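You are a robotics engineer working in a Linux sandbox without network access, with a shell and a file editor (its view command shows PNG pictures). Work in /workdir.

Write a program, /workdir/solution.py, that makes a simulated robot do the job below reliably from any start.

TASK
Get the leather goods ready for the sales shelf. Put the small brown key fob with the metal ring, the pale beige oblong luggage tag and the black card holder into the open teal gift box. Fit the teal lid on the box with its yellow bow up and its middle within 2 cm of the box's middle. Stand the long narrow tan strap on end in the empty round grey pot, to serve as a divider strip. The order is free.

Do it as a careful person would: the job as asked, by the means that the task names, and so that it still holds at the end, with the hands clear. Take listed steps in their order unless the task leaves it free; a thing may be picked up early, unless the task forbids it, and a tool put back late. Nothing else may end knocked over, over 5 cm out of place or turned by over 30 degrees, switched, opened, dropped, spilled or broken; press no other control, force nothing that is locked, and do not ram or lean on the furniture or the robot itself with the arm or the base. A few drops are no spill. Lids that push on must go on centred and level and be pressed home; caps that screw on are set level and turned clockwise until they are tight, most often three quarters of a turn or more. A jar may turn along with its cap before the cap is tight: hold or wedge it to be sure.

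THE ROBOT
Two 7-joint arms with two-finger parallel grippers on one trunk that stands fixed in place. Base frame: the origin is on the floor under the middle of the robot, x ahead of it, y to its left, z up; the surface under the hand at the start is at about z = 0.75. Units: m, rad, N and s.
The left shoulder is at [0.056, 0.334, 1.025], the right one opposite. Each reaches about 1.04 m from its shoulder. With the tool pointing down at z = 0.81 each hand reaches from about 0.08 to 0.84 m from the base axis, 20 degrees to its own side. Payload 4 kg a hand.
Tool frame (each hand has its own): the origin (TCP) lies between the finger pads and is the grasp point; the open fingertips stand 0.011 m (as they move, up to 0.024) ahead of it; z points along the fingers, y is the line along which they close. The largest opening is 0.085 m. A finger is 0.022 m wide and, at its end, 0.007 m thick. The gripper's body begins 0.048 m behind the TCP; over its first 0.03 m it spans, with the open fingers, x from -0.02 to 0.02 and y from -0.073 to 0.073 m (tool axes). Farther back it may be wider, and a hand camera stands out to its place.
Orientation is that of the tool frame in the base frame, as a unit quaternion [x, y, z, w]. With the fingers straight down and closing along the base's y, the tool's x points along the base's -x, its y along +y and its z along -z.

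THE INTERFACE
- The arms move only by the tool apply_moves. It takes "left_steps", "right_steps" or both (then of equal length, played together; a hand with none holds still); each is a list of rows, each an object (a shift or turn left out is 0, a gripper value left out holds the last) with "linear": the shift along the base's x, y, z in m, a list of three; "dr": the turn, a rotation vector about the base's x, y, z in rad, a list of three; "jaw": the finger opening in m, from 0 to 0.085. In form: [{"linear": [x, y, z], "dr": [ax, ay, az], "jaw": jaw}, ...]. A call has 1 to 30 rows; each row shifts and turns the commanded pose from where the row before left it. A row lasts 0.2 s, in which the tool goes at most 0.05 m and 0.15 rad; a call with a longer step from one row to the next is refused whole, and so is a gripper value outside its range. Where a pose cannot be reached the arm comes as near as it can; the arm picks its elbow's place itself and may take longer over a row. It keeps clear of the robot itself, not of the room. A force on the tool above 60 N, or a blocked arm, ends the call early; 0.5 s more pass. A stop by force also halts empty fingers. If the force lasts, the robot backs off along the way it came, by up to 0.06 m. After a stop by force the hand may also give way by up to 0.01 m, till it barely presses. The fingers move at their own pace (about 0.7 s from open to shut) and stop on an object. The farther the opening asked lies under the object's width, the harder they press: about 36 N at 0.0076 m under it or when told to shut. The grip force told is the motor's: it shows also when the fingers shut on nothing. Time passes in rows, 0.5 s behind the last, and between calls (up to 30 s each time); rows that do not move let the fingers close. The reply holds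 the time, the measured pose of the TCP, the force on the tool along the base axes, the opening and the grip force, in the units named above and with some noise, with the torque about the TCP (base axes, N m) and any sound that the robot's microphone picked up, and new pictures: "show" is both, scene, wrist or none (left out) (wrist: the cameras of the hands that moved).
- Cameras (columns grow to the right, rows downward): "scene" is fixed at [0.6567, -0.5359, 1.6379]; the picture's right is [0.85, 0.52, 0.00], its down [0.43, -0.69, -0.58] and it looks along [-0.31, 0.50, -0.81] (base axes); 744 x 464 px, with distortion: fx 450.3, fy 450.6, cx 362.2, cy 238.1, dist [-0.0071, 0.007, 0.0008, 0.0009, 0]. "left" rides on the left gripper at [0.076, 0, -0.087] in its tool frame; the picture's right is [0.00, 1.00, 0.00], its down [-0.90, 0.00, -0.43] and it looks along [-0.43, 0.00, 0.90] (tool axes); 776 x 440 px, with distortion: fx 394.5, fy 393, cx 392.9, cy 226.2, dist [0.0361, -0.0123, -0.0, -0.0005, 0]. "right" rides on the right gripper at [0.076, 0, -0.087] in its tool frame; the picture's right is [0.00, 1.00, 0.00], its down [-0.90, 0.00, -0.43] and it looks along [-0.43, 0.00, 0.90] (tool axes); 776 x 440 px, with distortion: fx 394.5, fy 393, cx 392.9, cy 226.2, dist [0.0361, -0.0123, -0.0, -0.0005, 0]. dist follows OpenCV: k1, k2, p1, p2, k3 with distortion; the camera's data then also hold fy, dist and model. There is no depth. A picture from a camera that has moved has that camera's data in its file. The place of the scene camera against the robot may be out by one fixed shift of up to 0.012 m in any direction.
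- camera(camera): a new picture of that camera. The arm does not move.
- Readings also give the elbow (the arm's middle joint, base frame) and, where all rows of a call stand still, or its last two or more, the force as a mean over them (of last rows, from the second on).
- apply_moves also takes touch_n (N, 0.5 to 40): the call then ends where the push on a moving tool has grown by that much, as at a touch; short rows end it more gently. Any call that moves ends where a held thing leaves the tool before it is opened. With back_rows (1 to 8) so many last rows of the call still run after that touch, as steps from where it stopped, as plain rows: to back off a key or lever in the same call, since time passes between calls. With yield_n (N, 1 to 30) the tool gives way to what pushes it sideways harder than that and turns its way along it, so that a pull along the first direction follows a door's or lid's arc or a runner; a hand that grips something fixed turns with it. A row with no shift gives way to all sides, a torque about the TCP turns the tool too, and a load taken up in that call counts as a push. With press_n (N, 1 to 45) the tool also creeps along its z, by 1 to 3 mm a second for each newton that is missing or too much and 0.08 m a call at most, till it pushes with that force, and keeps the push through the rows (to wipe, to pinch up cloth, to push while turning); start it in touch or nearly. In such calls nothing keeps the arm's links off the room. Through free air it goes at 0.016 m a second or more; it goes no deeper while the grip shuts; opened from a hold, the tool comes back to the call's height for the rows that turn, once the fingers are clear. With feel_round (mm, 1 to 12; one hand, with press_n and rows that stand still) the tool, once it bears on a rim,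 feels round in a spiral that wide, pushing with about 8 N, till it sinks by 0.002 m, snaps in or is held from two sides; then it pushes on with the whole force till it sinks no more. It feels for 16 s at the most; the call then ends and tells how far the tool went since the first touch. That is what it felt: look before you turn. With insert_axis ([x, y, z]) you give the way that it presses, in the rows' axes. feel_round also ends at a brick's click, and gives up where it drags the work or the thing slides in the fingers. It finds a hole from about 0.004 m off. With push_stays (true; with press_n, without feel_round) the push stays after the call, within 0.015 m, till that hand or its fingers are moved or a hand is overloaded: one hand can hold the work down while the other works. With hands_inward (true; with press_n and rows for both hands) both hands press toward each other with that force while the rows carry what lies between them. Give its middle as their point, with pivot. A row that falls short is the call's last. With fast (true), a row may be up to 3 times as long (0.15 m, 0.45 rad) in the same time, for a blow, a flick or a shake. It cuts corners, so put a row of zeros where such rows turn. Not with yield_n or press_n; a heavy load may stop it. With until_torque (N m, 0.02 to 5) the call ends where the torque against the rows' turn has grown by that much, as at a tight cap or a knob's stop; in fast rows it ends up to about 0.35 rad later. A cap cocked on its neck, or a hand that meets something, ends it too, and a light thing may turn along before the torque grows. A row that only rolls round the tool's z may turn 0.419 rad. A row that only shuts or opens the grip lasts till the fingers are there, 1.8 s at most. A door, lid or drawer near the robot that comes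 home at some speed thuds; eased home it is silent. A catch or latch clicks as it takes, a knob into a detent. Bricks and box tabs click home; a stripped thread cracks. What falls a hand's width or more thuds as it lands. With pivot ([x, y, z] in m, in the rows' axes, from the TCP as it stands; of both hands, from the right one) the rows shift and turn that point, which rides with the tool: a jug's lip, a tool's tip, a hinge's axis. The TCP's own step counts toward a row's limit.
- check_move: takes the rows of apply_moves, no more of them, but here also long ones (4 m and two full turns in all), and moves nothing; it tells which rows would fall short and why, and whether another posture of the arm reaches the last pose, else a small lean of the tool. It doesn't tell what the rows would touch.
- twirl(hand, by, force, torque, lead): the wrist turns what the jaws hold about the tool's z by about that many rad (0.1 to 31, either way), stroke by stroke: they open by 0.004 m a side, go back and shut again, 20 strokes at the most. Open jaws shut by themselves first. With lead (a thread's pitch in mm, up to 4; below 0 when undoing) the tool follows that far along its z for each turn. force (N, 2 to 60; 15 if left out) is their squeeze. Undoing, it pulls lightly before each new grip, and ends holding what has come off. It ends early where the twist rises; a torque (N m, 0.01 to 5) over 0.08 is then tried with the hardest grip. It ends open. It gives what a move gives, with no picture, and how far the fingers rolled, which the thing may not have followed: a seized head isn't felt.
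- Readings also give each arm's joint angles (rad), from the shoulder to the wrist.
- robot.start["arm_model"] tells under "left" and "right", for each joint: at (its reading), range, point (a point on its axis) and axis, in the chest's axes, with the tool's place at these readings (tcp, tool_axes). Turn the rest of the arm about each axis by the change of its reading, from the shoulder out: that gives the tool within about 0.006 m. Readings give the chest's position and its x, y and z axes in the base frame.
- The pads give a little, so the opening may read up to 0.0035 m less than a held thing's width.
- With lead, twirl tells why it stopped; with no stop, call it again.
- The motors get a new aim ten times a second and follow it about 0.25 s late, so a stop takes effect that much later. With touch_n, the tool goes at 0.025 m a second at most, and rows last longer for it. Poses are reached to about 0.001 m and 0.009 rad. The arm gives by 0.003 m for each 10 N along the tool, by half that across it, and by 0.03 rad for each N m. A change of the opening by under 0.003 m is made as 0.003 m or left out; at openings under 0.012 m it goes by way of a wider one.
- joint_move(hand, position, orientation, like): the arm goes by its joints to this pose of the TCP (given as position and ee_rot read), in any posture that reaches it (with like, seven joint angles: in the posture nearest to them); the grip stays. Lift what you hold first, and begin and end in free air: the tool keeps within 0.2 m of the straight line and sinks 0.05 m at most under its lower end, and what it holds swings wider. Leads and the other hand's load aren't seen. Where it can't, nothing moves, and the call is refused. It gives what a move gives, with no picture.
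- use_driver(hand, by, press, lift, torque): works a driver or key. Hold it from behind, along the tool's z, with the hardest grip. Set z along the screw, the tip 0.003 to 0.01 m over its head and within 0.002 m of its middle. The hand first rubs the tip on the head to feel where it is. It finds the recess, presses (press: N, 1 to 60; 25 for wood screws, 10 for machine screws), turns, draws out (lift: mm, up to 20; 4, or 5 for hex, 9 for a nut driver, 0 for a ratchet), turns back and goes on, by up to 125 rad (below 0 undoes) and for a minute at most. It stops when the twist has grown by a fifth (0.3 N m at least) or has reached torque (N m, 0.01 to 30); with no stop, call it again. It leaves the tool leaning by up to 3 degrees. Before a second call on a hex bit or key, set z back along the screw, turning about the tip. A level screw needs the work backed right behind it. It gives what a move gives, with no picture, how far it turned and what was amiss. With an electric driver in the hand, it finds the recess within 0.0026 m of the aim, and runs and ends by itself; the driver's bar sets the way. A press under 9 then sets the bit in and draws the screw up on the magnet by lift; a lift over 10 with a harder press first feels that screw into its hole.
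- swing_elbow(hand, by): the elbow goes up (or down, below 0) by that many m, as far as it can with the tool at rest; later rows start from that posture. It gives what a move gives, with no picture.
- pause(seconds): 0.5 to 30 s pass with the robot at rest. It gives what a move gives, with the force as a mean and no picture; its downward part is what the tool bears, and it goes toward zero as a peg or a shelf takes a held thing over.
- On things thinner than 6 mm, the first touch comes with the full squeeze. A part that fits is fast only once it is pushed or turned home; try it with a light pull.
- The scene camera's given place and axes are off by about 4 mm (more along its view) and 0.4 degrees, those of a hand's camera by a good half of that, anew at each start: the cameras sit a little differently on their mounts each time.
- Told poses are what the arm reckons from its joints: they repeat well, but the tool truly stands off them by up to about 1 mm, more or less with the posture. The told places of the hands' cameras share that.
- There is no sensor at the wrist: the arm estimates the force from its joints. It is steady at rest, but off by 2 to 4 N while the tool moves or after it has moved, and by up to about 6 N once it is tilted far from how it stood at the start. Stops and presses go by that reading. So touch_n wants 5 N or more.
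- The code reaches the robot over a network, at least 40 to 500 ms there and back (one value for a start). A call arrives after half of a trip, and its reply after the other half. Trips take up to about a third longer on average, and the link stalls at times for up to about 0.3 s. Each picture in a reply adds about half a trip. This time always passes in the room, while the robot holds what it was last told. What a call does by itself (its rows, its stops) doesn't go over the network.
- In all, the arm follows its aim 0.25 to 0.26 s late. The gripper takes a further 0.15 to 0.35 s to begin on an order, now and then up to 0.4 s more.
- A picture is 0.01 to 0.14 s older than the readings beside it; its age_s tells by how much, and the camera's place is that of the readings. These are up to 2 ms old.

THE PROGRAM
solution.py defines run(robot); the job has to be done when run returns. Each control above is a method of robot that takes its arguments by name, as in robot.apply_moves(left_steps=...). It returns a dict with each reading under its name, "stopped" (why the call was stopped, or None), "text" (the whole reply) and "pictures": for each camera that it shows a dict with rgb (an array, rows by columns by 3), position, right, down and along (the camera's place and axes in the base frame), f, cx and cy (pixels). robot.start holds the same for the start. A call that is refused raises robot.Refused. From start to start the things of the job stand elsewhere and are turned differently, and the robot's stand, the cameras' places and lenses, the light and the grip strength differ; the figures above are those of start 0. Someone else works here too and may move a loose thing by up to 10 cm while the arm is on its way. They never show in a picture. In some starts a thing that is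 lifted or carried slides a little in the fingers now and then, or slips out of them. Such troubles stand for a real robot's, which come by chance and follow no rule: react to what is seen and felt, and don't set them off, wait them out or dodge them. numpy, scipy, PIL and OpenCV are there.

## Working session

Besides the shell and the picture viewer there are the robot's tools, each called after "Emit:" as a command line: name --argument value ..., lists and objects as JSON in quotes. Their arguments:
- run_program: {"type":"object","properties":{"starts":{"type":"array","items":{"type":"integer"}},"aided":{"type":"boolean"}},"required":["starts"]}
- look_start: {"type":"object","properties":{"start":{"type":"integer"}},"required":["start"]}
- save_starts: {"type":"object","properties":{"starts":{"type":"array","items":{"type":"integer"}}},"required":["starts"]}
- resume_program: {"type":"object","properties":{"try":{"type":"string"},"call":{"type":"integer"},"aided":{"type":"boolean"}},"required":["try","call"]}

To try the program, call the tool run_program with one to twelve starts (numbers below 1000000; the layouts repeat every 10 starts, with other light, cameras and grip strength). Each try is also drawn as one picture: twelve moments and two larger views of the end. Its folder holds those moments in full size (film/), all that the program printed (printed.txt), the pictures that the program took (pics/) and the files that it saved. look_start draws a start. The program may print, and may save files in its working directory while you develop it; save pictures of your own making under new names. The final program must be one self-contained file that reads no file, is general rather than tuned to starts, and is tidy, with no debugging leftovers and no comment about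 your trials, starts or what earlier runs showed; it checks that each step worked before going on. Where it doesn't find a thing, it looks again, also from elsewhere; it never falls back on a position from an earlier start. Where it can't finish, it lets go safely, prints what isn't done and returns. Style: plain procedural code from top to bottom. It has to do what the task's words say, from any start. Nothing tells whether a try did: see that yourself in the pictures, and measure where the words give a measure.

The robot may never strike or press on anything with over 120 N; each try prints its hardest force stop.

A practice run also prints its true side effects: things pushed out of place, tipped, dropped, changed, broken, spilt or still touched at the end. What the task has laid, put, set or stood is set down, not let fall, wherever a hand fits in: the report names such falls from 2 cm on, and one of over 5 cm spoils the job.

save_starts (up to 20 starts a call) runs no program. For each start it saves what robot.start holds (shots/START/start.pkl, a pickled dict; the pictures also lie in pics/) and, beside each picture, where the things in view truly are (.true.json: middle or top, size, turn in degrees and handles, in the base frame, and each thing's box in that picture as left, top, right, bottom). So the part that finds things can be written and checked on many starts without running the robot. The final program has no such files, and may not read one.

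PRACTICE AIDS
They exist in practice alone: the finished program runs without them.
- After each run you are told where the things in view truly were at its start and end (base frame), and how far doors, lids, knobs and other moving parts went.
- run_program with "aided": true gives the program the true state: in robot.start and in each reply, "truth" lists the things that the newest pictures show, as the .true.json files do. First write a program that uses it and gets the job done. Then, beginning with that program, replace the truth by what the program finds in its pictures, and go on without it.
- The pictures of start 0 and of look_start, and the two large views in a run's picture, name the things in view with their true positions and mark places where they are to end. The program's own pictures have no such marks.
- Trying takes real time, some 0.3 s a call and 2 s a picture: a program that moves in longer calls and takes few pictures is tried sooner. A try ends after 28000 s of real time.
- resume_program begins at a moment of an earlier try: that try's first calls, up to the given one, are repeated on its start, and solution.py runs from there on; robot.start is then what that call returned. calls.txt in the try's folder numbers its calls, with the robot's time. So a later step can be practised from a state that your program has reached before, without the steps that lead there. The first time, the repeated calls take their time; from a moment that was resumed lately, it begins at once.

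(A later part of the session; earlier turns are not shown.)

```bash
cd /workdir; sed -n 520,940p dev/sol.py
```

```text
def best_of(found):
    return max(found, key=lambda sighting: sighting[0])[1]


def around(pose, reach):
    return pose[0, 3] - reach, pose[0, 3] + reach, pose[1, 3] - reach, pose[1, 3] + reach


# ---------------------------------------------------------------- moving and looking

def tool_pose(job, hand):
    reading = job['reading']
    return pose_of(reading[hand + '_position'], Rotation.from_quat(reading[hand + '_ee_rot']).as_matrix())


def opening(job, hand):
    return job['reading'][hand + '_gripper_width']


def grips(job, hand):
    return job['reading'][hand + '_grasp_force'] > 8 and opening(job, hand) > 0.002


def holds(job, hand, name):
    return grips(job, hand) and abs(opening(job, hand) - GRIPS[name]['width']) < 0.004


def steps_along(path, step=0.04, swing=0.14):
    """The path of stances, filled in so that no shift is longer than step and no turn wider than swing."""
    stances = [path[0]]
    for start, end in zip(path, path[1:]):
        change = end - start
        count = int(max(np.linalg.norm(change[:3]) / step, np.linalg.norm(change[3:]) / swing)) + 1
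        stances += list(np.linspace(start, end, count + 1)[1:])
    return np.array(stances)


def swept(path, points):
    """Where the points of the tool frame are at each small step of the path."""
    stances = steps_along(path, 0.02, 0.1)
    axes = Rotation.from_euler('ZYX', stances[:, 3:] + [0, np.pi, 0]).as_matrix()
    return np.asarray(points) @ axes.transpose(0, 2, 1) + stances[:, None, :3]


def rows_along(stances):
    poses = [stance_pose(stance) for stance in stances]
    return [{'linear': (b - a)[:3, 3].tolist(), 'dr': Rotation.from_matrix(b[:3, :3] @ a[:3, :3].T).as_rotvec().tolist()}
            for a, b in zip(poses, poses[1:])]


def arrived(job, hand, stance):
    """Whether the hand is at the stance; the commanded stance is kept in step either way."""
    gap = np.linalg.inv(stance_pose(stance)) @ tool_pose(job, hand)
    there = (not job['reading']['stopped'] and np.linalg.norm(gap[:3, 3]) < 0.007
             and Rotation.from_matrix(gap[:3, :3]).magnitude() < 0.03)
    job['aim'][hand] = stance if there else stance_of(tool_pose(job, hand), (job['aim'][hand][3] + stance[3]) / 2)
    return there


def touched(job):
    return 'force on the tool changed' in (job['reading']['stopped'] or '')


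def move(job, hand, *path, jaw=None, step=0.04, touch=None):
    """Go straight from stance to stance. True if the hand got to the last.
    With touch, a move straight down stops at a push of so many newtons."""
    stances = steps_along([job['aim'][hand], *path], step)
    for i in range(0, len(stances) - 1, 30):
        part = stances[i:i + 31]
        rows = rows_along(part)
        if jaw is not None:
            rows[0]['jaw'] = jaw
        job['reading'] = job['robot'].apply_moves(**{hand + '_steps': rows}, **({'touch_n': touch} if touch else {}))
        if not arrived(job, hand, part[-1]):
            if touched(job):
                job['aim'][hand] = at_height(part[-1], job['aim'][hand][2])
            return False
    return True


def move_both(job, stance):
    """Bring the left hand to the stance and the right hand to its mirror image, with open fingers."""
    rows = {hand: rows_along(steps_along([job['aim'][hand], mirrored(hand, stance)])) for hand in SIDE}
    count = max(len(own) for own in rows.values())
    for own in rows.values():
        own += [{'linear': [0, 0, 0]}] * (count - len(own))
        own[0]['jaw'] = 0.085
    for i in range(0, count, 30):
        job['reading'] = job['robot'].apply_moves(**{hand + '_steps': rows[hand][i:i + 30] for hand in SIDE})
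    for hand in SIDE:
        arrived(job, hand, mirrored(hand, stance))


def set_jaw(job, hand, width):
    job['reading'] = job['robot'].apply_moves(**{hand + '_steps': [{'jaw': width}] + [{'linear': [0, 0, 0]}] * 2})


def rise(job, hand, z=CLEAR):
    """Go straight up to the height, on from wherever a stop ends the move."""
    for _ in range(3):
        if job['aim'][hand][2] < z - 0.002:
            move(job, hand, at_height(job['aim'][hand], z), step=0.025)


def rest(job, hand):
    """Bring the hand to its resting place, and unwind the arm if it has strayed from its plain posture."""
    stance = mirrored(hand, REST)
    if np.linalg.norm(job['aim'][hand] - stance) > 0.01:
        rise(job, hand)
        move(job, hand, stance)
    if abs(np.subtract(job['reading'][hand + '_joint angles'], POSTURE)).max() > 0.6:
        orientation = Rotation.from_matrix(stance_pose(stance)[:3, :3]).as_quat()
        with suppress(job['robot'].Refused):
            job['reading'] = job['robot'].joint_move(
                hand=hand, position=stance[:3].tolist(), orientation=orientation.tolist(), like=POSTURE)
            arrived(job, hand, stance)


def travel(job, hand, stance, jaw=None):
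    """Go over everything to a stance in free air, with the other hand out of the way."""
    rest(job, other(hand))
    rise(job, hand)
    return move(job, hand, stance, jaw=jaw)


def in_reach(job, hand, path):
    stances = steps_along([job['aim'][hand], *path], 0.06, 0.2)
    rows = rows_along(stances[np.linspace(0, len(stances) - 1, min(len(stances), 31)).round().astype(int)])
    return 'every row is in reach' in job['robot'].check_move(**{hand + '_steps': rows})['text']


def settle(job, hand):
    """Let the hand come to rest, and count its further moves from where it then is."""
    job['reading'] = job['robot'].pause(seconds=0.5)
    job['aim'][hand] = np.r_[tool_pose(job, hand)[:3, 3], job['aim'][hand][3:]]


def snapshot(job, hand):
    settle(job, hand)
    return job['robot'].camera(camera=hand)['pictures'][hand], tool_pose(job, hand), opening(job, hand)


def look(job, hand):
    return make_view(*snapshot(job, hand), job['mount'][hand], job['mat'][hand])


def past_tall_things(job, view, name=None):
    """The view without what the tops of the box, the lid and the pot cover, unless the thing is one of these."""
    for tall in TALL:
        if name not in TALL and tall in job['where']:
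            body = THINGS[tall]['body']
            view = hide(view, carry(job['where'][tall], body[body[:, 2] > 0]), 2)
    return view


def map_table(job, view):
    """Add to the map where the view shows the bare table, and return those pixels."""
    view = past_tall_things(job, view)
    bare = (coloured(view, 'mat') | coloured(view, 'white')).astype(np.uint8)
    bare = cv2.morphologyEx(bare, cv2.MORPH_CLOSE, np.ones((11, 11), np.uint8)) > 0
    job['table'] = job['table'] | mask_at(bare, project(view, level_grid(CELL)))
    return bare


def survey(job):
    """Look over the table with both hands, calibrate their cameras on it and note where the things are."""
    shots = {hand: [] for hand in SIDE}
    for stance in SURVEY:
        move_both(job, stance)
        for hand in SIDE:
            shots[hand].append(snapshot(job, hand))
    move_both(job, REST)
    for hand in SIDE:
        views = [make_view(*shot, np.zeros(6), np.zeros(3)) for shot in shots[hand]]
        job['mat'][hand], job['mount'][hand] = mat_tone(views), find_mount(views)
        job['survey'] += [make_view(*shot, job['mount'][hand], job['mat'][hand]) for shot in shots[hand][:3]]
    for name in (*GOODS, 'strap', *TALL):
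        found = [sighting for view in job['survey'] for sighting in sightings(view, name)]
        if found:
            job['where'][name] = job['surveyed'][name] = best_of(found)
    for view in job['survey']:
        view['bare'] = map_table(job, view)


def near(job, name, target):
    return all(thing in job['where'] for thing in (name, target)) and np.linalg.norm(
        job['where'][name][:2, 3] - job['where'][target][:2, 3]) < 0.15


def notice(job, view, name, least_visible=0.7):
    """Note where the view shows the thing, if it does: near its last place if that is known, else anywhere.
    A poor likeness of a piece counts only on what was bare table. Once they have been moved, the lid may lie on the
    box and the card holder on either face."""
    area = around(job['where'][name], 0.16) if name in job['where'] else AREA
    for face in FACES if name in FACES and FACES[0] in job['moved'] else [name]:
        found = sightings(past_tall_things(job, view, name), face, area, least_visible)
        found = [(score, pose) for score, pose in found if name in TALL or score > 0.7
                 or is_table(job, carry(pose, THINGS[face]['marks'][0][0])).mean() > 0.5]
        if name == 'lid' and name in job['moved'] and 'box' in job['where']:
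            found += sightings(view, name, around(job['where']['box'], 0.14), least_visible, RIM - LID_DEPTH / 2)
        if found:
            job['where'].pop(name, None)
            job['where'][face] = best_of(found)
            return True
    return False


def look_down(job, hand, position, yaw):
    travel(job, hand, drawn_in(hand, np.r_[position[:2], CLEAR + 0.03, yaw, 0, 0]), 0.085)
    view = look(job, hand)
    map_table(job, view)
    return view


def nearer_hand(position):
    return 'left' if position[1] > 0 else 'right'


def find_stray(job, views, name):
    """The middle of a patch of the piece's colour that the views show over what was bare table, or None.
    This finds a piece that leans on something or lies askew on it."""
    thing, last = THINGS[name], job['where'][name]
    ground = level_grid(0.004, TABLE, around(last, 0.16))
    points = ground + np.arange(0.003, 0.07, 0.005)[:, None, None, None] * UP
    votes = sum(mask_at(coloured(view, thing['colour']), project(view, points)).astype(int) for view in views)
    votes *= is_open(job, ground.reshape(-1, 3), [name, 'lid']).reshape(ground.shape[:2])
    for least in (4, 3, 2):
        level = (votes >= least).sum((1, 2)).argmax()
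        _, patches = cv2.connectedComponents((votes[level] >= least).astype(np.uint8))
        sizes = np.bincount(patches.ravel(), minlength=2)[1:]
        if sizes.max() * 0.004 ** 2 > thing['half'][0] * thing['core']:
            return points[level][patches == sizes.argmax() + 1].mean(0)
    return None


def search(job, name):
    """Look for the thing from all sides of its last place, square to the box's walls, then over the whole table.
    A piece that has slipped and doesn't lie flat is slid to open table, to be found there next time."""
    hand, views = 'left', []
    if name in job['where']:
        last = job['where'][name][:3, 3]
        hand = nearer_hand(last)
        first = nearest(yaw_of(job['where'].get('box', np.eye(4))), np.pi / 2, wrist_yaw(hand, last, 0.8))
        for yaw in first + SIDE[hand] * np.arange(4) * np.pi / 2:
            spot = last - 0.07 * heading(yaw)
            views.append(look_down(job, hand, spot, np.clip(yaw, *sorted(wrist_yaw(hand, spot, np.array([0.2, 6]))))))
            if notice(job, views[-1], name):
                return True
        stray = find_stray(job, views, name) if name in job['moved'] and name != 'lid' else None
        if stray is not None:
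            job['where'][name] = flat_pose(np.r_[stray[:2], TABLE], yaw_of(job['where'][name]))
            make_room(job, hand, name, stray[2] - TABLE + 0.02)
            return False
        del job['where'][name]
    for hand in (hand, other(hand)):
        for stance in LOOKOUTS:
            travel(job, hand, mirrored(hand, stance), 0.085)
            if notice(job, look(job, hand), name):
                return True
    return False


def look_over(job, hand, name, yaw):
    """Look at the thing from above, and at the tall things round it. Returns the view if it shows the thing."""
    view = look_down(job, hand, job['where'][name][:3, 3], yaw)
    for tall in TALL:
        covered = 'lid' in job['moved'] and tall != 'pot' and near(job, 'lid', 'box')
        if tall != name and tall in job['where'] and not covered:
            notice(job, view, tall)
    return view if notice(job, view, name) else None


# ---------------------------------------------------------------- planning

def gaps(places, points, skip=()):
    """For each point: the distance from it, and all above it, to the nearest of the things other than skip.
    Inside a thing it is below zero."""
    least = np.full(len(points), 0.03)
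    for name, pose in places.items():
        if name not in skip:
            thing, local = THINGS[name], (points - pose[:3, 3]) @ pose[:3, :3]
            out = abs(local[:, :2]) - thing['half']
            beside = np.hypot(*np.maximum(out, 0).T) + np.minimum(out.max(1), 0) - thing.get('radius', 0)
            least = np.minimum(least, np.maximum(beside, local[:, 2] - thing['height']))
    return least


def room(job, points, skip):
    return gaps(job['where'], points, skip).min()


def stack_of(job, name):
    """The piece and what it lies on: flat pieces that it overlaps, or the lid if its middle is over that."""
    pose, stack = job['where'][name], [name]
    inner = carry(pose, patch(THINGS[name]['half'][0] - 0.003, THINGS[name]['core'] - 0.003, 0, 9, 5))
    for below, place in job['where'].items():
        points = pose[None, :3, 3] if below == 'lid' else inner
        if below not in ('box', 'pot') and gaps({below: place}, points).min() < 0:
            stack.append(below)
    return stack


def is_table(job, points):
    """For each point: whether the bare table has been seen under it, or a thing of the job stood there."""
    bare = mask_at(job['table'], (points[:, :2] - AREA[::2]) / CELL)
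    return bare | (gaps(job['surveyed'], points * [1, 1, 0] + UP * TABLE) < 0.02)


def is_open(job, points, skip):
    """For each point: whether it has the table under it, with nothing on it other than skip."""
    return is_table(job, points) & (gaps(job['where'], points * [1, 1, 0] + UP * TABLE, skip) > 0.005)


def risk(job, points):
    """A cost for bringing the raised parts of the hand where no picture of the survey saw through to the table."""
    raised = points[(points[:, 2] > TABLE + 0.04) & (points[:, 2] < TABLE + 0.16)]
    free = np.any([mask_at(view['bare'], project(view, raised)) for view in job['survey']], 0)
    return 1 - free.mean() if len(raised) else 0.0


def span(job, hand, name):
    return np.hypot(*from_shoulder(hand, job['where'][name][:3, 3])[:2])


def choose_hand(job, name, target):
    """The hand that reaches the thing and has the shorter way to it and to its target."""
    return min(SIDE, key=lambda hand: (max(span(job, hand, name), REACH), max(span(job, hand, name), span(job, hand, target))))


def touching(spot, angles, width):
    """The stance in which the fingertips, so far open, just touch a level surface with their middle at the spot."""
    axes = stance_pose(np.r_[0, 0, 0, angles])[:3, :3]
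    tips = patch(0.011, width / 2 + 0.005, fingertip(width), 2, 2) @ axes.T
    return np.r_[spot[:2] - tips.mean(0)[:2], spot[2] - tips[:, 2].min(), angles]


def grasps(job, hand, name, pose, skip):
    """All ways to take the thing at this pose, best first, as (cost, room between the hand and all but skip, stance)."""
    grip, found = GRIPS[name], []
    points = hand_points(grip['open'])
    for flip in (0, np.pi):
        for rank, (along, tilt) in enumerate(grip['choices']):
            angles = grip['skew'] + flip, tilt, grip['roll'] * np.cos(flip)
            tool = pose @ stance_pose(touching(heading(flip) * along + UP * grip['z'], angles, grip['open']))
            stance, placed = stance_of(tool, wrist_yaw(hand, pose[:3, 3], np.pi)), carry(tool, points)
            free, turned = room(job, placed, skip), abs(stance[3] - wrist_yaw(hand, pose[:3, 3], 0))
            cost = max(0, 1 - free / 0.015) + 0.5 * (rank > 0) + 2 * risk(job, placed) + 0.05 * abs(turned - 1.9)
            if 0.1 < turned < 2 * np.pi - 0.2:
                found.append((cost, free, stance))
    return sorted(found, key=lambda grasp: grasp[0])


def failures(job, stance, slack=np.inf):
    """How often the hand has failed at this place, in a stance turned by less than slack against this one."""
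    return sum(np.linalg.norm(stance[:2] - failed[:2]) < 0.012 and np.linalg.norm(stance[3:] - failed[3:]) < slack
               for failed in job['failed'])


def choose_grasp(job, hand, name):
    """The best and least tried way to take the thing; None if it is a piece that had better be slid elsewhere."""
    options = grasps(job, hand, name, job['where'][name], stack_of(job, name))
    for _, free, stance in sorted(options, key=lambda grasp: failures(job, grasp[2], 0.1)):
        hopeless = name != 'lid' and failures(job, stance) >= 2
        if free > 0.005 and not hopeless and in_reach(job, hand, [at_height(stance, CLEAR - 0.03), stance]):
            return stance
    return None


def slide_shifts(job, hand, name):
    """Shifts that bring a flat piece to open table where the hand has room to take it, best first, as (cost, shift)."""
    pose, thing, stack, found = job['where'][name], THINGS[name], stack_of(job, name), []
    body, outline = carry(pose, thing['body']), carry(pose, sides(*np.add(thing['half'], 0.012), 0, 0, 0.01)[:, :3])
    for distance in (0.02, 0.035, 0.05, 0.07, 0.09, 0.13):
        for way in np.arange(16) * np.pi / 8:
            shift = heading(way) * distance
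            passed = np.vstack([body + shift * share for share in (0.25, 0.5, 0.75, 1)])
            if room(job, passed, stack) > min(room(job, body, stack), 0.008) - 0.001:
                free = max(grasp[1] for grasp in grasps(job, hand, name, pose_of(shift) @ pose, [name]))
                taken = sum(1 - is_open(job, outline + shift * share, [name]).mean() for share in (0.5, 1, 1))
                if free > 0.012:
                    found.append((5 * distance - 20 * min(free, 0.022) + taken, shift))
    return sorted(found, key=lambda slide: slide[0])


def slides(job, hand, name):
    """Ways to slide a flat piece with the lowest edge of the shut fingertips, best first, as (cost, stance, shift)."""
    pose, thing, stack, found = job['where'][name], THINGS[name], stack_of(job, name), []
    fist, tips = hand_points(0), patch(0.011, 0.006, fingertip(0), 2, 2)
    for cost, shift in slide_shifts(job, hand, name)[:8]:
        spot = pose[:3, 3] + UP * thing['z'] + shift / np.linalg.norm(shift) * thing['core'] / 2
        for turned in np.arange(0.4, 4.4, 0.2):
            for lean in ((0, 0), (0.3, 0), (-0.3, 0), (0, 0.55), (0, -0.55)):
                angles = wrist_yaw(hand, spot, turned), *lean
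                corners = carry(stance_pose(np.r_[0, 0, 0, angles]), tips)
                stance = np.r_[spot - corners[corners[:, 2] < corners[:, 2].min() + 0.001].mean(0), angles]
                placed = carry(stance_pose(stance), fist)
                placed = np.vstack([placed, placed + shift / 2, placed + shift])
                free = room(job, placed, stack)
                if free > 0.002:
                    found.append((cost - 20 * min(free, 0.015) + abs(sum(lean)) / 3 + abs(turned - 1.9) / 50
                                  + risk(job, placed) + failures(job, stance, 0.5), stance, shift))
    return sorted(found, key=lambda slide: slide[0])


def placing_yaw(job, hand, position):
    """The yaw at which the load was taken, or the nearest that leaves the wrist room to turn at this position."""
    return np.clip(job['loads'][hand]['from'][3], *sorted(wrist_yaw(hand, position, turned) for turned in (1.7, 4.5)))


def loaded_points(job, hand):
    load = job['loads'][hand]
    return np.vstack([hand_points(GRIPS[load['name']]['width']), carry(load['held'], THINGS[load['name']]['body'])])


def hazard(job, hand, path):
    """A cost for carrying the load along the path. Every step counts: the more, the higher it is and the less open
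    and within reach the table on which the load would land if it slipped."""
    name, held = job['loads'][hand]['name'], job['loads'][hand]['held']
    places = swept(path, held[None, :3, 3])
    lengths, heights = np.linalg.norm(np.diff(places, axis=0), axis=2) + 0.001, places[1:, :, 2] - TABLE
    ring = np.vstack([circle(0.5, 0, 6), circle(1, 0, 12)])[:, :3] * (THINGS[name]['half'][0] + 0.2 * heights[..., None])
```

```bash
cd /workdir; sed -n 940,1351p dev/sol.py
```

```text
    ring = np.vstack([circle(0.5, 0, 6), circle(1, 0, 12)])[:, :3] * (THINGS[name]['half'][0] + 0.2 * heights[..., None])
    ground = (places[1:] + ring - heights[..., None] * UP).reshape(-1, 3)
    far = np.min([np.hypot(*from_shoulder(either, ground)[:, :2].T) for either in SIDE], 0) > REACH
    tall = gaps(job['where'], ground, [*GOODS, *FACES, 'strap', name]) < 0.005
    taken = ~is_open(job, ground, [name]) + 2 * (tall | far)
    return np.sum(lengths * (0.02 + 0.6 * heights + taken.reshape(len(lengths), -1).mean(1, keepdims=True)))


def within_stretch(hand, path, shortest=0.27, longest=0.73):
    stretch = np.linalg.norm(from_shoulder(hand, swept(path, [-0.31 * UP])), axis=-1)
    return shortest < stretch.min() and stretch.max() < longest


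def routes(job, hand, ending):
    """Paths that lift the load and carry it level to the stances of the ending, best first, as (cost, path)."""
    start, found = job['aim'][hand], []
    first = at_height(start, ending[0][2])
    way = ending[0] - first
    aside = heading(np.arctan2(way[1], way[0]) + np.pi / 2)
    cost = hazard(job, hand, [start, first]) + hazard(job, hand, ending[:1] + ending[:-1])
    for share in (0.1, 0.3, 0.5, 0.7, 0.9):
        for offset in np.arange(-0.24, 0.25, 0.03):
            leg = [first, shifted(first + share * way, aside * offset), ending[0]]
            if abs(offset) < 0.02 + np.linalg.norm(way[:2]) and within_stretch(hand, leg):
                found.append((cost + hazard(job, hand, leg), leg[:2] + ending))
    return sorted(found, key=lambda route: route[0])


def is_clear(job, hand, path):
    """Whether the hand and its load pass the known things, and go low only where the table is open."""
    points, skip = swept(path, loaded_points(job, hand)).reshape(-1, 3), [job['loads'][hand]['name']]
    low = points[points[:, 2] < TABLE + 0.07]
    return room(job, points, skip) > 0.01 and (not len(low) or is_open(job, low, skip).mean() > 0.9)


def midway_stance(job, hand):
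    """The stance that sets the load down on open table, where both hands have room and a short way to it."""
    start, name, found = job['aim'][hand], job['loads'][hand]['name'], []
    points = carry(stance_pose(start), loaded_points(job, hand))
    for place in lattice(np.arange(0.34, 0.66, 0.02), np.arange(-0.24, 0.25, 0.02), [start[2]]):
        placed = points + place - start[:3]
        spans = [np.hypot(*from_shoulder(either, place)[:2]) for either in SIDE]
        surroundings = is_open(job, place + patch(0.09, 0.09, 0, 9, 9), [name]).mean()
        if max(spans) < REACH - 0.03 and room(job, placed, [name]) > 0.02:
            found.append((max(spans) - 2 * surroundings, np.r_[place, start[3:]]))
    return min(found, key=lambda spot: spot[0], default=(0, start))[1]


def box_entry(job, hand):
    """The stance in which the fingers and their load stand on the box's floor, along its diagonal."""
    name, held = job['loads'][hand]['name'], job['loads'][hand]['held']
    box, width = job['where']['box'], GRIPS[name]['width'] + 0.007
    whole = hand_points(width)
    points = np.vstack([whole[whole[:, 2] > fingertip(width) - 0.095], carry(held, THINGS[name]['body'])])
    diagonal = nearest(yaw_of(box) + np.pi / 4, np.pi / 2, placing_yaw(job, hand, box[:3, 3]))
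    found = []
    for yaw in diagonal + np.arange(-0.12, 0.13, 0.02):
        inside = points @ stance_pose(np.r_[0, 0, 0, yaw, 0, 0])[:3, :3].T @ box[:3, :3]
        low, high = inside.min(0), inside.max(0)
        position = carry(box, [-(low[0] + high[0]) / 2, -(low[1] + high[1]) / 2, FLOOR - low[2]])
        found.append(((high - low)[:2].max(), np.r_[position, yaw, 0, 0]))
    return min(found, key=lambda entry: entry[0])[1]


def over_box(job, hand):
    return shifted(box_entry(job, hand), (RIM + 0.02 - TABLE - FLOOR) * UP)


def box_entries(job, hand):
    """Endings that bring the load broadside over the middle of a wall, and turn it only over the box's mouth."""
    entry, above, found = box_entry(job, hand), over_box(job, hand), []
    outside = 0.085 + THINGS[job['loads'][hand]['name']]['half'][1]
    for way in yaw_of(job['where']['box']) + np.arange(4) * np.pi / 2:
        square = np.r_[above[:3], nearest(way + np.pi / 2, np.pi, entry[3]), 0, 0]
        found.append([shifted(square, heading(way) * outside), square, above, entry])
    return found


def pot_entries(job, hand):
    """Endings that bring the held strap to a spot near the pot, turn it upright about its foot and stand it in
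    there, leaning a little away from the hand."""
    pot, points, found = job['where']['pot'][:3, 3], loaded_points(job, hand), []
    foot, head = sorted(carry(job['loads'][hand]['held'], [[-0.065, 0, 0.0015], [0.065, 0, 0.0015]]), key=lambda end: end[0])
    level, upright = job['aim'][hand][4], np.pi / 2 - 0.2 - np.arctan2(foot[2] - head[2], head[0] - foot[0])
    inward = -heading(wrist_yaw(hand, pot, 0))
    for yaw in wrist_yaw(hand, pot, np.arange(1.0, 5.4, 0.3)):
        for spot in (-0.056 * heading(yaw), 0.12 * inward, 0.22 * inward):
            for height in (0.035, 0.14):
                ending = []
                for away, z, share in ((1, height, 0), (1, max(height, 0.06), 0.25), (1, max(height, 0.1), 0.5),
                                       (0.55, 0.105, 0.75), (0, 0.1, 1), (0, FLOOR + 0.001, 1)):
                    place = pot - 0.004 * heading(yaw) + away * spot + UP * z
                    stance = np.r_[place, yaw, level + share * (upright - level), 0]
                    ending.append(shifted(stance, -stance_pose(stance)[:3, :3] @ foot))
                free = room(job, carry(stance_pose(ending[-1]), points), ['strap', 'pot'])
                if free > 0.012 and within_stretch(hand, ending[-2:], 0.32, 0.68) and within_stretch(hand, ending):
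                    found.append(ending)
    return found


# ---------------------------------------------------------------- taking and putting

def lower(job, hand, stance, beyond):
    """Go straight down to the stance and at most so far beyond it, until the hand feels a touch; an early touch
    counts only if it comes again. Returns how far above the stance it stopped, or infinity if it left the line."""
    for _ in range(3):
        start = at_height(job['aim'][hand], stance[2] + 0.012)
        if job['aim'][hand][2] <= start[2] or move(job, hand, start, step=0.005, touch=7):
            move(job, hand, at_height(start, stance[2] - beyond), step=0.002, touch=6)
        early = touched(job) and job['aim'][hand][2] > stance[2] + 0.003
        if not early or not move(job, hand, shifted(job['aim'][hand], -0.005 * UP), step=0.002, touch=7):
            break
    gap = tool_pose(job, hand)[:3, 3] - stance[:3]
    return gap[2] if np.hypot(*gap[:2]) < 0.006 else np.inf


def make_room(job, hand, name, height=0.01):
    """Slide a flat piece to open table under the shut fingertips, if they meet it below this height."""
    for _, stance, shift in slides(job, hand, name)[:12]:
        if in_reach(job, hand, [at_height(stance, CLEAR - 0.03), stance, shifted(stance, shift)]):
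            job['failed'].append(stance)
            if travel(job, hand, at_height(stance, CLEAR - 0.03), 0.0) and lower(job, hand, stance, 0.008) < height:
                pressing = shifted(job['aim'][hand], -0.0025 * UP)
                move(job, hand, pressing)
                move(job, hand, shifted(pressing, shift), step=0.005)
                job['where'][name] = pose_of(shift) @ job['where'][name]
            rise(job, hand)
            return


def in_fingers(view, name, held):
    """The held thing's pose in the tool frame as the view shows it, or None if it has shifted far."""
    pose, quality, _ = fit_thing(view, name, view['tool'] @ held, GRIPPED if name == 'lid' else LYING,
                                 (0.009, 0.005, 0.003, 0.002) if name == 'lid' else (0.007, 0.004))
    now = np.linalg.inv(view['tool']) @ pose
    change = np.linalg.inv(held) @ now
    steady = np.linalg.norm(change[:3, 3]) < 0.014 and Rotation.from_matrix(change[:3, :3]).magnitude() < 0.1
    return now if quality > 0.5 and steady else None


def close_on(job, hand, name, stance):
    """Lower the open fingers round the thing, make sure that it is between them and shut them. True if they hold it."""
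    grip, pose = GRIPS[name], job['where'][name]
    if not travel(job, hand, at_height(stance, max(CLEAR - 0.03, stance[2] + 0.05)), grip['open']):
        return False
    raised = lower(job, hand, stance, 0.006)
    if raised > 0.009:
        return False
    pose = pose_of(UP * raised) @ pose if raised > 0.002 and name != 'lid' else pose
    seen, quality, visible = fit_thing(past_tall_things(job, look(job, hand), name), name, pose, reaches=(0.005, 0.003))
    if visible < 0.4:
        seen = pose
    elif quality < 0.3 or np.any(abs(carry(np.linalg.inv(pose), seen[:3, 3])[:2]) > (0.007, 0.004)):
        return False
    advance = (fingertip(grip['width']) - fingertip(grip['open'])) * np.cos(stance[4])
    move(job, hand, shifted(job['aim'][hand], UP * (advance + (0.001 if grip['z'] else -0.0005))))
    set_jaw(job, hand, 0.0)
    held = np.linalg.inv(tool_pose(job, hand)) @ seen
    held[1, 3] = 0
    job['loads'][hand] = {'name': name, 'from': job['aim'][hand], 'held': held}
    job['moved'].add(name)
    return holds(job, hand, name)


def take(job, name, target):
    """Grip the thing where it lies. Returns the hand that has it, if that hand can bring it to the target."""
    before, hand = job['where'][name][:3, 3], choose_hand(job, name, target)
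    rest(job, other(hand))
    rest(job, hand)
    stance = choose_grasp(job, hand, name)
    view = look_over(job, hand, name, wrist_yaw(hand, before, 1) if stance is None else stance[3])
    found = (view is not None or search(job, name)) and name in job['where']
    if not found or np.linalg.norm(job['where'][name][:3, 3] - before) > 0.03:
        return None
    stance = choose_grasp(job, hand, name)
    if stance is None:
        if name != 'lid':
            make_room(job, hand, name)
    elif not close_on(job, hand, name, stance):
        job['failed'].append(stance)
    elif span(job, hand, target) > REACH > span(job, other(hand), target):
        hand_over(job, hand)
    else:
        return hand
    return None


def bring(job, hand, endings):
    """Carry the load in one go, by the best route that is clear and in reach, to the last stance but one of an ending.
    Returns that ending's last stance if the hand got there."""
    start = job['aim'][hand]
    choices = [routes(job, hand, ending) for ending in endings if is_clear(job, hand, ending[:-1])]
    for choice in sorted(filter(None, choices), key=lambda choice: choice[0][0]):
        path = next((path for _, path in choice[:12] if is_clear(job, hand, path[:3])), None)
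        if path is not None and in_reach(job, hand, path):
            lift = shifted(start, 0.007 * UP), shifted(start, 0.02 * UP)
            return path[-1] if move(job, hand, *lift, *path[:-1]) else None
    job['failed'].append(start)
    return None


def hand_over(job, hand):
    """Carry the load to where the other hand can take it; that is then its place to be put back."""
    stance = midway_stance(job, hand)
    if bring(job, hand, [[shifted(stance, (RIM + 0.02 - TABLE) * UP), stance]]) is not None:
        job['loads'][hand]['from'] = stance


def let_go(job, hand, width):
    """Open the fingers so far and lift the hand clear. The load is noted as lying under the hand."""
    load = job['loads'].pop(hand)
    pose = tool_pose(job, hand) @ load['held']
    job['where'][load['name']] = flat_pose(np.r_[pose[:2, 3], TABLE], yaw_of(pose))
    set_jaw(job, hand, width)
    rise(job, hand)


def put_back(job, hand):
    """Set down what the hand still has where it was taken from."""
    load, height = job['loads'][hand], max(CLEAR, job['aim'][hand][2])
    for stance in (job['aim'][hand], load['from'], load['from']):
        if grips(job, hand) and np.linalg.norm(job['aim'][hand][:2] - load['from'][:2]) > 0.005:
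            move(job, hand, at_height(stance, height))
            settle(job, hand)
    if grips(job, hand):
        lower(job, hand, load['from'], 0.004)
    let_go(job, hand, min(0.085, opening(job, hand) + 0.012))


def look_past_load(job, hand, stance):
    """From the stance, measure how the load lies in the fingers and where the box stands. The load is put back if
    the box has gone, or if it is the lid and hangs askew. True if all is as expected."""
    load, before = job['loads'][hand], job['where']['box']
    if np.linalg.norm(job['aim'][hand] - stance) > 0.003:
        rise(job, hand, stance[2])
        move(job, hand, stance)
    view = look(job, hand)
    held = in_fingers(view, load['name'], load['held'])
    if not holds(job, hand, load['name']) or (held is None and load['name'] == 'lid'):
        put_back(job, hand)
        return False
    if held is not None:
        load['held'] = held
    view = hide(view, carry(view['tool'] @ load['held'], THINGS[load['name']]['body']), 3)
    pose, quality, visible = fit_thing(view, 'box', before)
    if quality > 0.35 and visible > 0.15:
        job['where']['box'] = pose
    elif not notice(job, view, 'box', 0.4):
        put_back(job, hand)
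        search(job, 'box')
        return False
    return np.linalg.norm(job['where']['box'][:3, 3] - before[:3, 3]) < 0.01


def home_in(job, hand, stance, step=0.04, touch=None):
    """Go to the stance and make up for what the arm is then off by. True if the hand got there."""
    if not move(job, hand, stance, step=step, touch=touch):
        return False
    settle(job, hand)
    return move(job, hand, stance)


def lay_in_box(job, hand):
    """Set the hand's load down on what is in the box."""
    name = job['loads'][hand]['name']
    for most in (0.012, 0.012, 0.012, 0.025, 0.04, 0.05):
        if hand in job['loads'] and look_past_load(job, hand, over_box(job, hand)):
            stance = shifted(box_entry(job, hand), 0.01 * UP)
            if home_in(job, hand, over_box(job, hand)) and lower(job, hand, stance, 0.014) < most:
                let_go(job, hand, GRIPS[name]['width'] + 0.007)


def hand_at(job, name):
    return min(SIDE, key=lambda hand: np.linalg.norm(job['aim'][hand][:2] - job['where'][name][:2, 3]))


def lies_in_box(job, name):
    """Whether the piece's colour shows in the box, seen from above."""
    hand = hand_at(job, 'box')
    view = look_over(job, hand, 'box', job['aim'][hand][3])
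    if view is None and search(job, 'box'):
        view = look_over(job, hand, 'box', job['aim'][hand][3])
    if view is None:
        return False
    if THINGS[name]['colour'] == 'black':
        return np.mean(light_at(view, carry(job['where']['box'], patch(0.058, 0.058, FLOOR, 40, 40))) < -1.15) > 0.15
    mouth = project(view, carry(job['where']['box'], patch(0.057, 0.057, RIM - TABLE, 50, 50)))
    return mask_at(coloured(view, THINGS[name]['colour']), mouth).mean() > 14 * np.prod(THINGS[name]['half'])


def pack(job, name):
    hand = take(job, name, 'box')
    if hand and bring(job, hand, box_entries(job, hand)) is not None:
        lay_in_box(job, hand)


def lid_stance(job, hand, z, offset=(0, 0)):
    """The stance that holds the lid level and square over the box, with its lower edge at the height z."""
    box = job['where']['box']
    middle, yaw = np.r_[carry(box, [*offset, 0])[:2], z], placing_yaw(job, hand, box[:3, 3])
    stances = [stance_of(flat_pose(middle, yaw_of(box) + quarter * np.pi / 2) @ np.linalg.inv(job['loads'][hand]['held']), yaw)
               for quarter in range(4)]
    return min(stances, key=lambda stance: abs(stance[3] - yaw))


def lid_lookout(job, hand):
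    """The stance from which the camera sees the box's rim under the held lid."""
    stance = lid_stance(job, hand, RIM + 0.09)
    return drawn_in(hand, shifted(stance, heading(stance[3]) * 0.012))


def fit_lid(job, hand):
    """Lower the held lid over the rim and press it home. Where it catches on the rim, lift it and aim anew."""
    for offset in ((0, 0), (0, 0), (0, 0), (0.001, 0.001), (-0.001, -0.001), (0.001, -0.001), (-0.001, 0.001)):
        if hand not in job['loads'] or not look_past_load(job, hand, lid_lookout(job, hand)):
            continue
        stance = lid_stance(job, hand, RIM + 0.004, offset)
        seat = stance[2] - 0.004 - LID_DEPTH
        if move(job, hand, shifted(stance, 0.025 * UP)) and home_in(job, hand, stance, 0.005, 6):
            move(job, hand, at_height(stance, seat - 0.006), step=0.002, touch=5)
        if job['reading']['stopped'] and tool_pose(job, hand)[2, 3] < seat + LID_DEPTH / 2:
            move(job, hand, shifted(job['aim'][hand], -0.004 * UP), step=0.002)
            move(job, hand, shifted(job['aim'][hand], 0.004 * UP), step=0.002)
            let_go(job, hand, GRIPS['lid']['open'])


def lid_is_on(job, name):
    """Whether the lid sits level on the box, all the way down."""
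    hand = hand_at(job, 'box')
    if name not in job['where'] or (look_over(job, hand, name, job['aim'][hand][3]) is None and not search(job, name)):
        return False
    lid = job['where'][name]
    return abs(lid[2, 3] - RIM + LID_DEPTH) < 0.005 and lid[2, 2] > np.cos(0.06)


def close_box(job, name):
    hand = take(job, name, 'box')
    if hand and bring(job, hand, [[lid_lookout(job, hand), lid_stance(job, hand, RIM - LID_DEPTH)]]) is not None:
        fit_lid(job, hand)


def set_in_pot(job, hand, stance):
    """Lower the upright strap to the stance; let go if it got there and the pot's dark inside shows round its foot."""
    if lower(job, hand, stance, 0) < 0.008:
        bottom = carry(job['where']['pot'], patch(0.018, 0.018, FLOOR, 12, 12))
        if np.mean(light_at(look(job, hand), bottom) < -1.6) > 0.5:
            let_go(job, hand, 0.05)
    rise(job, hand, TABLE + 0.26)


def strap_stands(job, name):
    """Whether the strap shows in the pot's dark mouth, seen from above."""
    pot, hand = job['where']['pot'], hand_at(job, 'pot')
    mouth = patch(0.03, 0.03, THINGS['pot']['height'], 31, 31)
    mouth = carry(pot, mouth[np.hypot(*mouth[:, :2].T) < 0.029])
    for yaw in wrist_yaw(hand, pot[:3, 3], np.array([2.6, 1.6, 0.6])):
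        view = look_down(job, hand, pot[:3, 3] - 0.05 * heading(yaw), yaw)
        shown = mask_at(coloured(view, 'shaded tan'), project(view, mouth)).mean()
        if shown > 0.02 and np.mean(light_at(view, mouth) < -1.3) > 0.15:
            return True
    return False


def stand_strap(job, name):
    hand = choose_hand(job, 'pot', name)
    if look_over(job, hand, 'pot', wrist_yaw(hand, job['where']['pot'][:3, 3], 1.2)) is None and not search(job, 'pot'):
        return
    hand = take(job, name, 'pot')
    stance = bring(job, hand, pot_entries(job, hand)) if hand else None
    if stance is not None:
        set_in_pot(job, hand, stance)


def achieve(job, name, target, step, check):
    """Repeat a step until the check shows the thing at its target, as long as both can be found. True if it is there."""
    for _ in range(24):
        if not all(thing in job['where'] or search(job, thing) for thing in (target, name)):
            break
        step(job, name)
        for hand in list(job['loads']):
            put_back(job, hand)
        if name in FACES:
            name = next((face for face in FACES if face in job['where']), name)
        if name in job['moved'] and near(job, name, target) and check(job, name):
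            return True
        if name not in job['where']:
            break
    return target in job['where'] and check(job, name)


def run(robot):
    job = {'robot': robot, 'reading': robot.start, 'aim': {}, 'mount': {}, 'mat': {}, 'survey': [], 'surveyed': {},
           'table': False, 'where': {}, 'loads': {}, 'failed': [], 'moved': set()}
    left = [*GOODS, 'lid', 'strap']
    for hand in SIDE:
        job['aim'][hand] = stance_of(tool_pose(job, hand), 0)
    try:
        survey(job)
        for name in GOODS:
            if achieve(job, name, 'box', pack, lies_in_box):
                left.remove(name)
        if achieve(job, 'lid', 'box', close_box, lid_is_on):
            left.remove('lid')
        if achieve(job, 'strap', 'pot', stand_strap, strap_stands):
            left.remove('strap')
    except robot.Refused as refusal:
        print('The robot refused a move:', refusal)
    for hand in list(job['loads']):
        put_back(job, hand)
    for hand in SIDE:
        rest(job, hand)
    print('Not done: ' + ', '.join(left) if left else 'The goods are in the closed box and the strap stands in the pot.')
```

```bash
cd /workdir; cat dev/wrap.py; cat dev/ed1.py; cat dev/inject.py; cat dev/x3.py; cat dev/ev.py; ls runs | tail -20
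```

```text
# ================= development logging (not part of the final program)
import pickle as _pk, traceback as _tb
np.set_printoptions(precision=4, suppress=True, linewidth=200)
_L = {'log': open('log.txt', 'w'), 'shots': [], 'T': {}, 'depth': 0, 'job': None, 'n': 0}
_TN = {'key fob': 'leather key fob', 'luggage tag': 'leather luggage tag', 'strap': 'leather strap', 'card holder': 'plain card holder', 'lid': 'box lid', 'box': 'gift box', 'pot': 'brush pot'}
def _say(*a):
    j = _L['job']; print('%5.0f' % (j['reading']['t'] if j else 0), ' ' * _L['depth'], *a, file=_L['log'], flush=True)
def _f(v):
    if isinstance(v, np.ndarray) and v.shape == (4, 4):
        e = Rotation.from_matrix(v[:3, :3]).as_euler('ZYX', degrees=True); return 'P(%.4f %.4f %.4f|%.1f %.1f %.1f)' % (*v[:3, 3], *e)
    if isinstance(v, np.ndarray): return '[' + ' '.join('%.4g' % x for x in np.round(v.ravel()[:8], 4)) + ']'
    if isinstance(v, dict) or callable(v): return ''
    if isinstance(v, (tuple, list)): return '(' + ' '.join(_f(x) for x in v[:4]) + ')'
    if isinstance(v, (float, np.floating)): return '%.4g' % v
    return str(v)
def _why():
    r = _L['job']['reading']; s = r['stopped']
    if s and 'force on the tool changed' in s: return 'touch'
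    return 'STOP ' + s[:160] if s else 'SHORT ' + ' '.join(' '.join(l for l in r['text'].split('\n') if not l.startswith(('t:', 'left_', 'right_', 'chest'))).split())[:260] + str(r['left_joint angles']) + str(r['right_joint angles'])
def _wrap(name, pre=False, when=lambda r: True):
    f = globals()[name]
    def g(*a, **k):
        if a and isinstance(a[0], dict) and 'robot' in a[0]: _L['job'] = a[0]
        if pre: _say('>', name, *[_f(x) for x in a if name != 'bring']); _L['depth'] += 1
        try: r = f(*a, **k)
        finally: _L['depth'] -= pre
        if when(r): _say('<' if pre else '=', name, *([] if pre else [_f(x) for x in (a[:2] + a[-1:] if name == 'move' else a[2:] if name == 'find_stray' else a)]), '->', _f(r), *([_why(), _f(_L['job']['aim'][a[1]])] if name == 'move' else []))
        return r
    globals()[name] = g
_snapshot = snapshot
def snapshot(job, hand):
    aim = job['aim'][hand]; settle(job, hand); r = job['robot'].camera(camera=hand); pic = r['pictures'][hand]
    T = {n: t for n, m in _TN.items() for t in r.get('truth') or [] if t['name'] == m and 'centre' in t}
    p = dict(pic); p['png'] = cv2.imencode('.png', p.pop('rgb'))[1]
    _L['shots'].append({'pic': p, 'hand': hand, 'tool': tool_pose(job, hand), 'w': opening(job, hand), 'T': T, 'where': dict(job['where']), 'load': dict(job['loads'].get(hand, {}))})
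    ch = {n: t for n, t in T.items() if n not in _L['T'] or np.abs(np.subtract(t['centre'], _L['T'][n]['centre'])).max() > .0015 or abs(t['yaw'] - _L['T'][n]['yaw']) > 1.5 or t['tilt'] != _L['T'][n]['tilt']}
    _L['T'].update(ch)
    _say('shot', len(_L['shots']) - 1, hand, _f(job['aim'][hand]), 'off', _f(np.round((job['aim'][hand] - aim)[:3] * 1000, 1)), 'w', opening(job, hand), 'J', _f(np.round(job['reading'][hand + '_joint angles'], 1)), *['TRUE %s %s y%d t%d' % (n, t['centre'], t['yaw'], t['tilt']) for n, t in ch.items()])
    return pic, tool_pose(job, hand), opening(job, hand)
_fit = fit_thing
def fit_thing(view, name, pose, *a, **k):
    r = _fit(view, name, pose, *a, **k)
    if not _L.get('quiet'): _say('fit', name, _f(r))
    return r
_sightings = sightings
def sightings(*a, **k):
    _L['quiet'] = True; r = _sightings(*a, **k); _L['quiet'] = False
    if r and len(_L['shots']) > 10 and a[1] not in ('box', 'pot'): _say('sight', a[1], *[_f(x) for x in r[:2]])
    return r
for _n in ('search', 'make_room', 'put_back', 'pack', 'close_box', 'stand_strap', 'bring', 'hand_over', 'set_in_pot'): _wrap(_n, True)
for _n in ('lower', 'in_fingers', 'choose_grasp', 'lid_is_on', 'strap_stands', 'lies_in_box', 'take', 'close_on', 'achieve'): _wrap(_n)
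_wrap('move', when=lambda r: not r and _why() != 'touch'); _wrap('find_stray'); _wrap('in_reach', when=lambda r: not r); _wrap('holds', when=lambda r: not r)
_mv = move
def move(job, hand, *path, **k):
    if len(path) > 2: _say('path', hand, len(steps_along([job['aim'][hand], *path])), 'rows', *[_f(np.round(p[:5], 2)) for p in path[2:6]], '..', _f(np.round(path[-1][:5], 2)))
    r = _mv(job, hand, *path, **k)
    if len(path) > 2: _say('off', _f(np.round((tool_pose(job, hand)[:3, 3] - path[-1][:3]) * 1000, 1)))
    return r
_run = run
def run(robot):
    try: _run(robot)
    except Exception: _say(_tb.format_exc()); raise
    finally:
        j = _L['job']; _pk.dump({'shots': _L['shots'], 'mount': j['mount'], 'mat': j['mat'], 'where': j['where']}, open('shots.pkl', 'wb'))
import re
s=open('sol.py').read()
def rep(a,b,n=1):
    global s
    assert s.count(a)==n,(a,s.count(a)); s=s.replace(a,b)
def fn(name,new):
    global s
    m=re.search(r'^def %s\(.*?(?=^\n\n(?:def |# ---|[A-Z_]+ = )|\Z)'%name,s,re.S|re.M); assert m,name
    s=s[:m.start()]+(new.strip('\n')+'\n' if new else '')+s[m.end()+(0 if new else 2):]
def done(): open('sol.py','w').write(s)


# ================= fault injection (development only)
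_rng = np.random.default_rng(); _left = {n: 3 for n in GOODS}; _left.update({'strap': 2, 'lid': 0, 'upturned card holder': 1})
_mv2 = move
def move(job, hand, *path, **k):
    load = job['loads'].get(hand)
    if len(path) > 2 and load and _left[load['name']] > 0 and (load['name'] != 'luggage tag' or len(path) > 6):
        name = load['name']; _left[name] -= 1; kind = 'wall'
        path = list(path)
        if name == 'strap':
            st = steps_along([job['aim'][hand], *path]); i = len(st) - _rng.integers(2, 11); kind = 'pivot'
        elif name == 'lid':
            st = steps_along([job['aim'][hand], *path]); i = len(st) - _rng.integers(2, 7); kind = 'lid'
        else:
            lid = job['where']['lid'][:3, 3]
            if _rng.random() < P_LID and np.hypot(*from_shoulder(hand, lid)[:2]) < 0.66:
                kind = 'onlid'; spot = np.r_[(lid + heading(_rng.uniform(0, 6.3)) * _rng.uniform(0.02, 0.1))[:2], path[2][2:]]
                st = steps_along([job['aim'][hand], *path[:3], spot]); st = np.vstack([st, st[-1:], st[-1:], st[-1:]]); i = len(st) - 3
            else:
                box = job['where']['box'][:3, 3]; d = _rng.uniform(0.075, 0.135); out = path[-3] - path[-2]; out /= np.linalg.norm(out)
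                a = steps_along([job['aim'][hand], *path[:-3], path[-2] + out * (d + 0.04)]); i = len(a)
                st = np.vstack([a, [path[-2] + out * (d - 0.04 * j) for j in range(3)]]); kind += ' %.3f' % d
        st = st[:i + 3]; rows = rows_along(st); rows[i - 1]['jaw'] = min(0.085, GRIPS[name]['width'] + 0.025)
        for part in (rows[:-8], rows[-8:]):
            for j in range(0, len(part), 30):
                job['reading'] = job['robot'].apply_moves(**{hand + '_steps': part[j:j + 30]})
                if job['reading']['stopped']: break
            if job['reading']['stopped']: break
        arrived(job, hand, st[-1]); settle(job, hand); _say('INJECT', name, kind, _f(st[i]), job['reading']['stopped'])
        return False
    return _mv2(job, hand, *path, **k)

def run(robot):
    job={'robot':robot,'reading':robot.start,'aim':{h:stance_of(pose_of(robot.start[h+'_position'],Rotation.from_quat(robot.start[h+'_ee_rot']).as_matrix()),0) for h in SIDE}}
    h='left'
    def truth():
        t=[t for t in robot.camera(camera=h)['truth'] if t['name']=='leather key fob'][0]
        return flat_pose(np.r_[t['centre'][:2],TABLE],np.radians(t['yaw'])),t['tilt']
    tips=patch(0.011,0.006,fingertip(0),2,2)
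    home=np.array([0.44,0.29,0])
    set_jaw(job,h,0)
    for lean,mode,sign,off,press in (((0,-0.55),'drag',1,0.002,0.0025),((0,-0.55),'drag',-1,0.002,0.0025),((0.3,0),'drag',1,0.004,0.0025),((0.3,0),'drag',-1,0.004,0.0025),
                                     ((0,-0.55),'push',1,0.003,0),((0,-0.55),'push',-1,0.003,0),((0,-0.55),'push',1,0.0,0),((0,-0.55),'push',-1,0.0,0),
                                     ((0,0),'side',1,0,0),((0,0),'side',-1,0,0),((0,-0.55),'trail',1,-0.005,0.0025),((0,0),'trail',1,-0.008,0.0025)):
        P,tilt=truth(); c=carry(P,[0.011,0,0])
        y=P[:3,1]*np.sign(P[1,1]); x=P[:3,0]*sign
        out=[]
        for k in range(4):
            angles=nearest(yaw_of(P)+k*np.pi/2,2*np.pi,2.3),*lean
            R=stance_pose(np.r_[0,0,0,angles]); out.append(((R[:3,2]@y)-0.001*abs(angles[0]-2),angles,R))
        _,angles,R=max(out,key=lambda o:o[0])
        corners=carry(R,tips); spot=c+UP*0.003+y*off; sh=x*0.05
        if mode=='push': spot=spot-x*0.062-UP*0.003; sh=x*0.09
        if mode=='side': spot=spot-y*sign*0.027-UP*0.003; sh=y*sign*0.05
        if mode=='trail': sh=y*0.04
        st=np.r_[spot-corners[corners[:,2]<corners[:,2].min()+0.001].mean(0),angles]
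        move(job,h,at_height(st,0.84)); hi=lower(job,h,st,0.008)
        pr=shifted(job['aim'][h],-press*UP); move(job,h,pr); f=job['reading']['left_force']
        move(job,h,shifted(pr,sh),step=0.005); f2=job['reading']['left_force']
        move(job,h,at_height(job['aim'][h],0.86)); move(job,h,np.r_[job['aim'][h][:4],0,0])
        Q,t2=truth(); d=carry(Q,[0.011,0,0])-c; print(lean,mode,sign,off,'hi %.4f'%hi,f,f2,'moved %.0f %.0f'%(1000*d@x,1000*d@y),'turn %.0f'%np.degrees(yaw_of(Q)-yaw_of(P)),tilt,t2,Q[:2,3])
import sys,re,glob
run=sys.argv[1]
for d in sorted(glob.glob(f'/workdir/runs/{run}_start*'),key=lambda d:int(d.split('start')[-1])):
    out=[]; cur=''; tk=0
    for l in open(d+'/log.txt'):
        t=l[:5].strip(); b=l[5:].strip()
        if b.startswith('> pack'): cur=b.split()[-1]
        elif b.startswith('> close'): cur='lid'
        elif b.startswith('> stand'): cur='strap'
        elif b.startswith('= take'):
            tk=int(t); out.append(f'{t}:{cur}' + ('+' if 'None' not in b else '?'))
        elif 'left the tool' in b: out.append(f'{t}:LOST[{b.split("[")[-1].split()[2]}]')
        elif 'STOP' in b: out.append(f'{t}:STOP({b.split("hand): ")[-1][:30]})')
        elif 'SHORT' in b: out.append(f'{t}:short')
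        elif b.startswith('> put_back'): out.append(f'{t}:back')
        elif b.startswith('> search'): out.append(f'{t}:search-{b.split()[-1]}')
        elif b.startswith('> make_room'): out.append(f'{t}:slide')
        elif b.startswith('= in_fingers') and b.endswith('None'): out.append(f'{t}:shifted')
        elif b.startswith('> hand_over'): out.append('relay')
        elif b.startswith('< bring') and b.endswith('None') and 'LOST' not in out[-1]: out.append('noroute')
        elif re.match('= (lies|lid_is|strap_st)',b): out.append('OK' if 'True' in b else 'no')
        elif 'Traceback' in b: out.append('CRASH')
    print(d.split('start')[-1],' '.join(out)[:int(sys.argv[2]) if len(sys.argv)>2 else 700])
017_start104
017_start105
017_start106
017_start107
017_start108
017_start109
018_start110
018_start112
018_start113
018_start115
018_start117
018_start118
019_start120
019_start122
019_start123
019_start125
019_start127
019_start128
020_start120
021_start120
```

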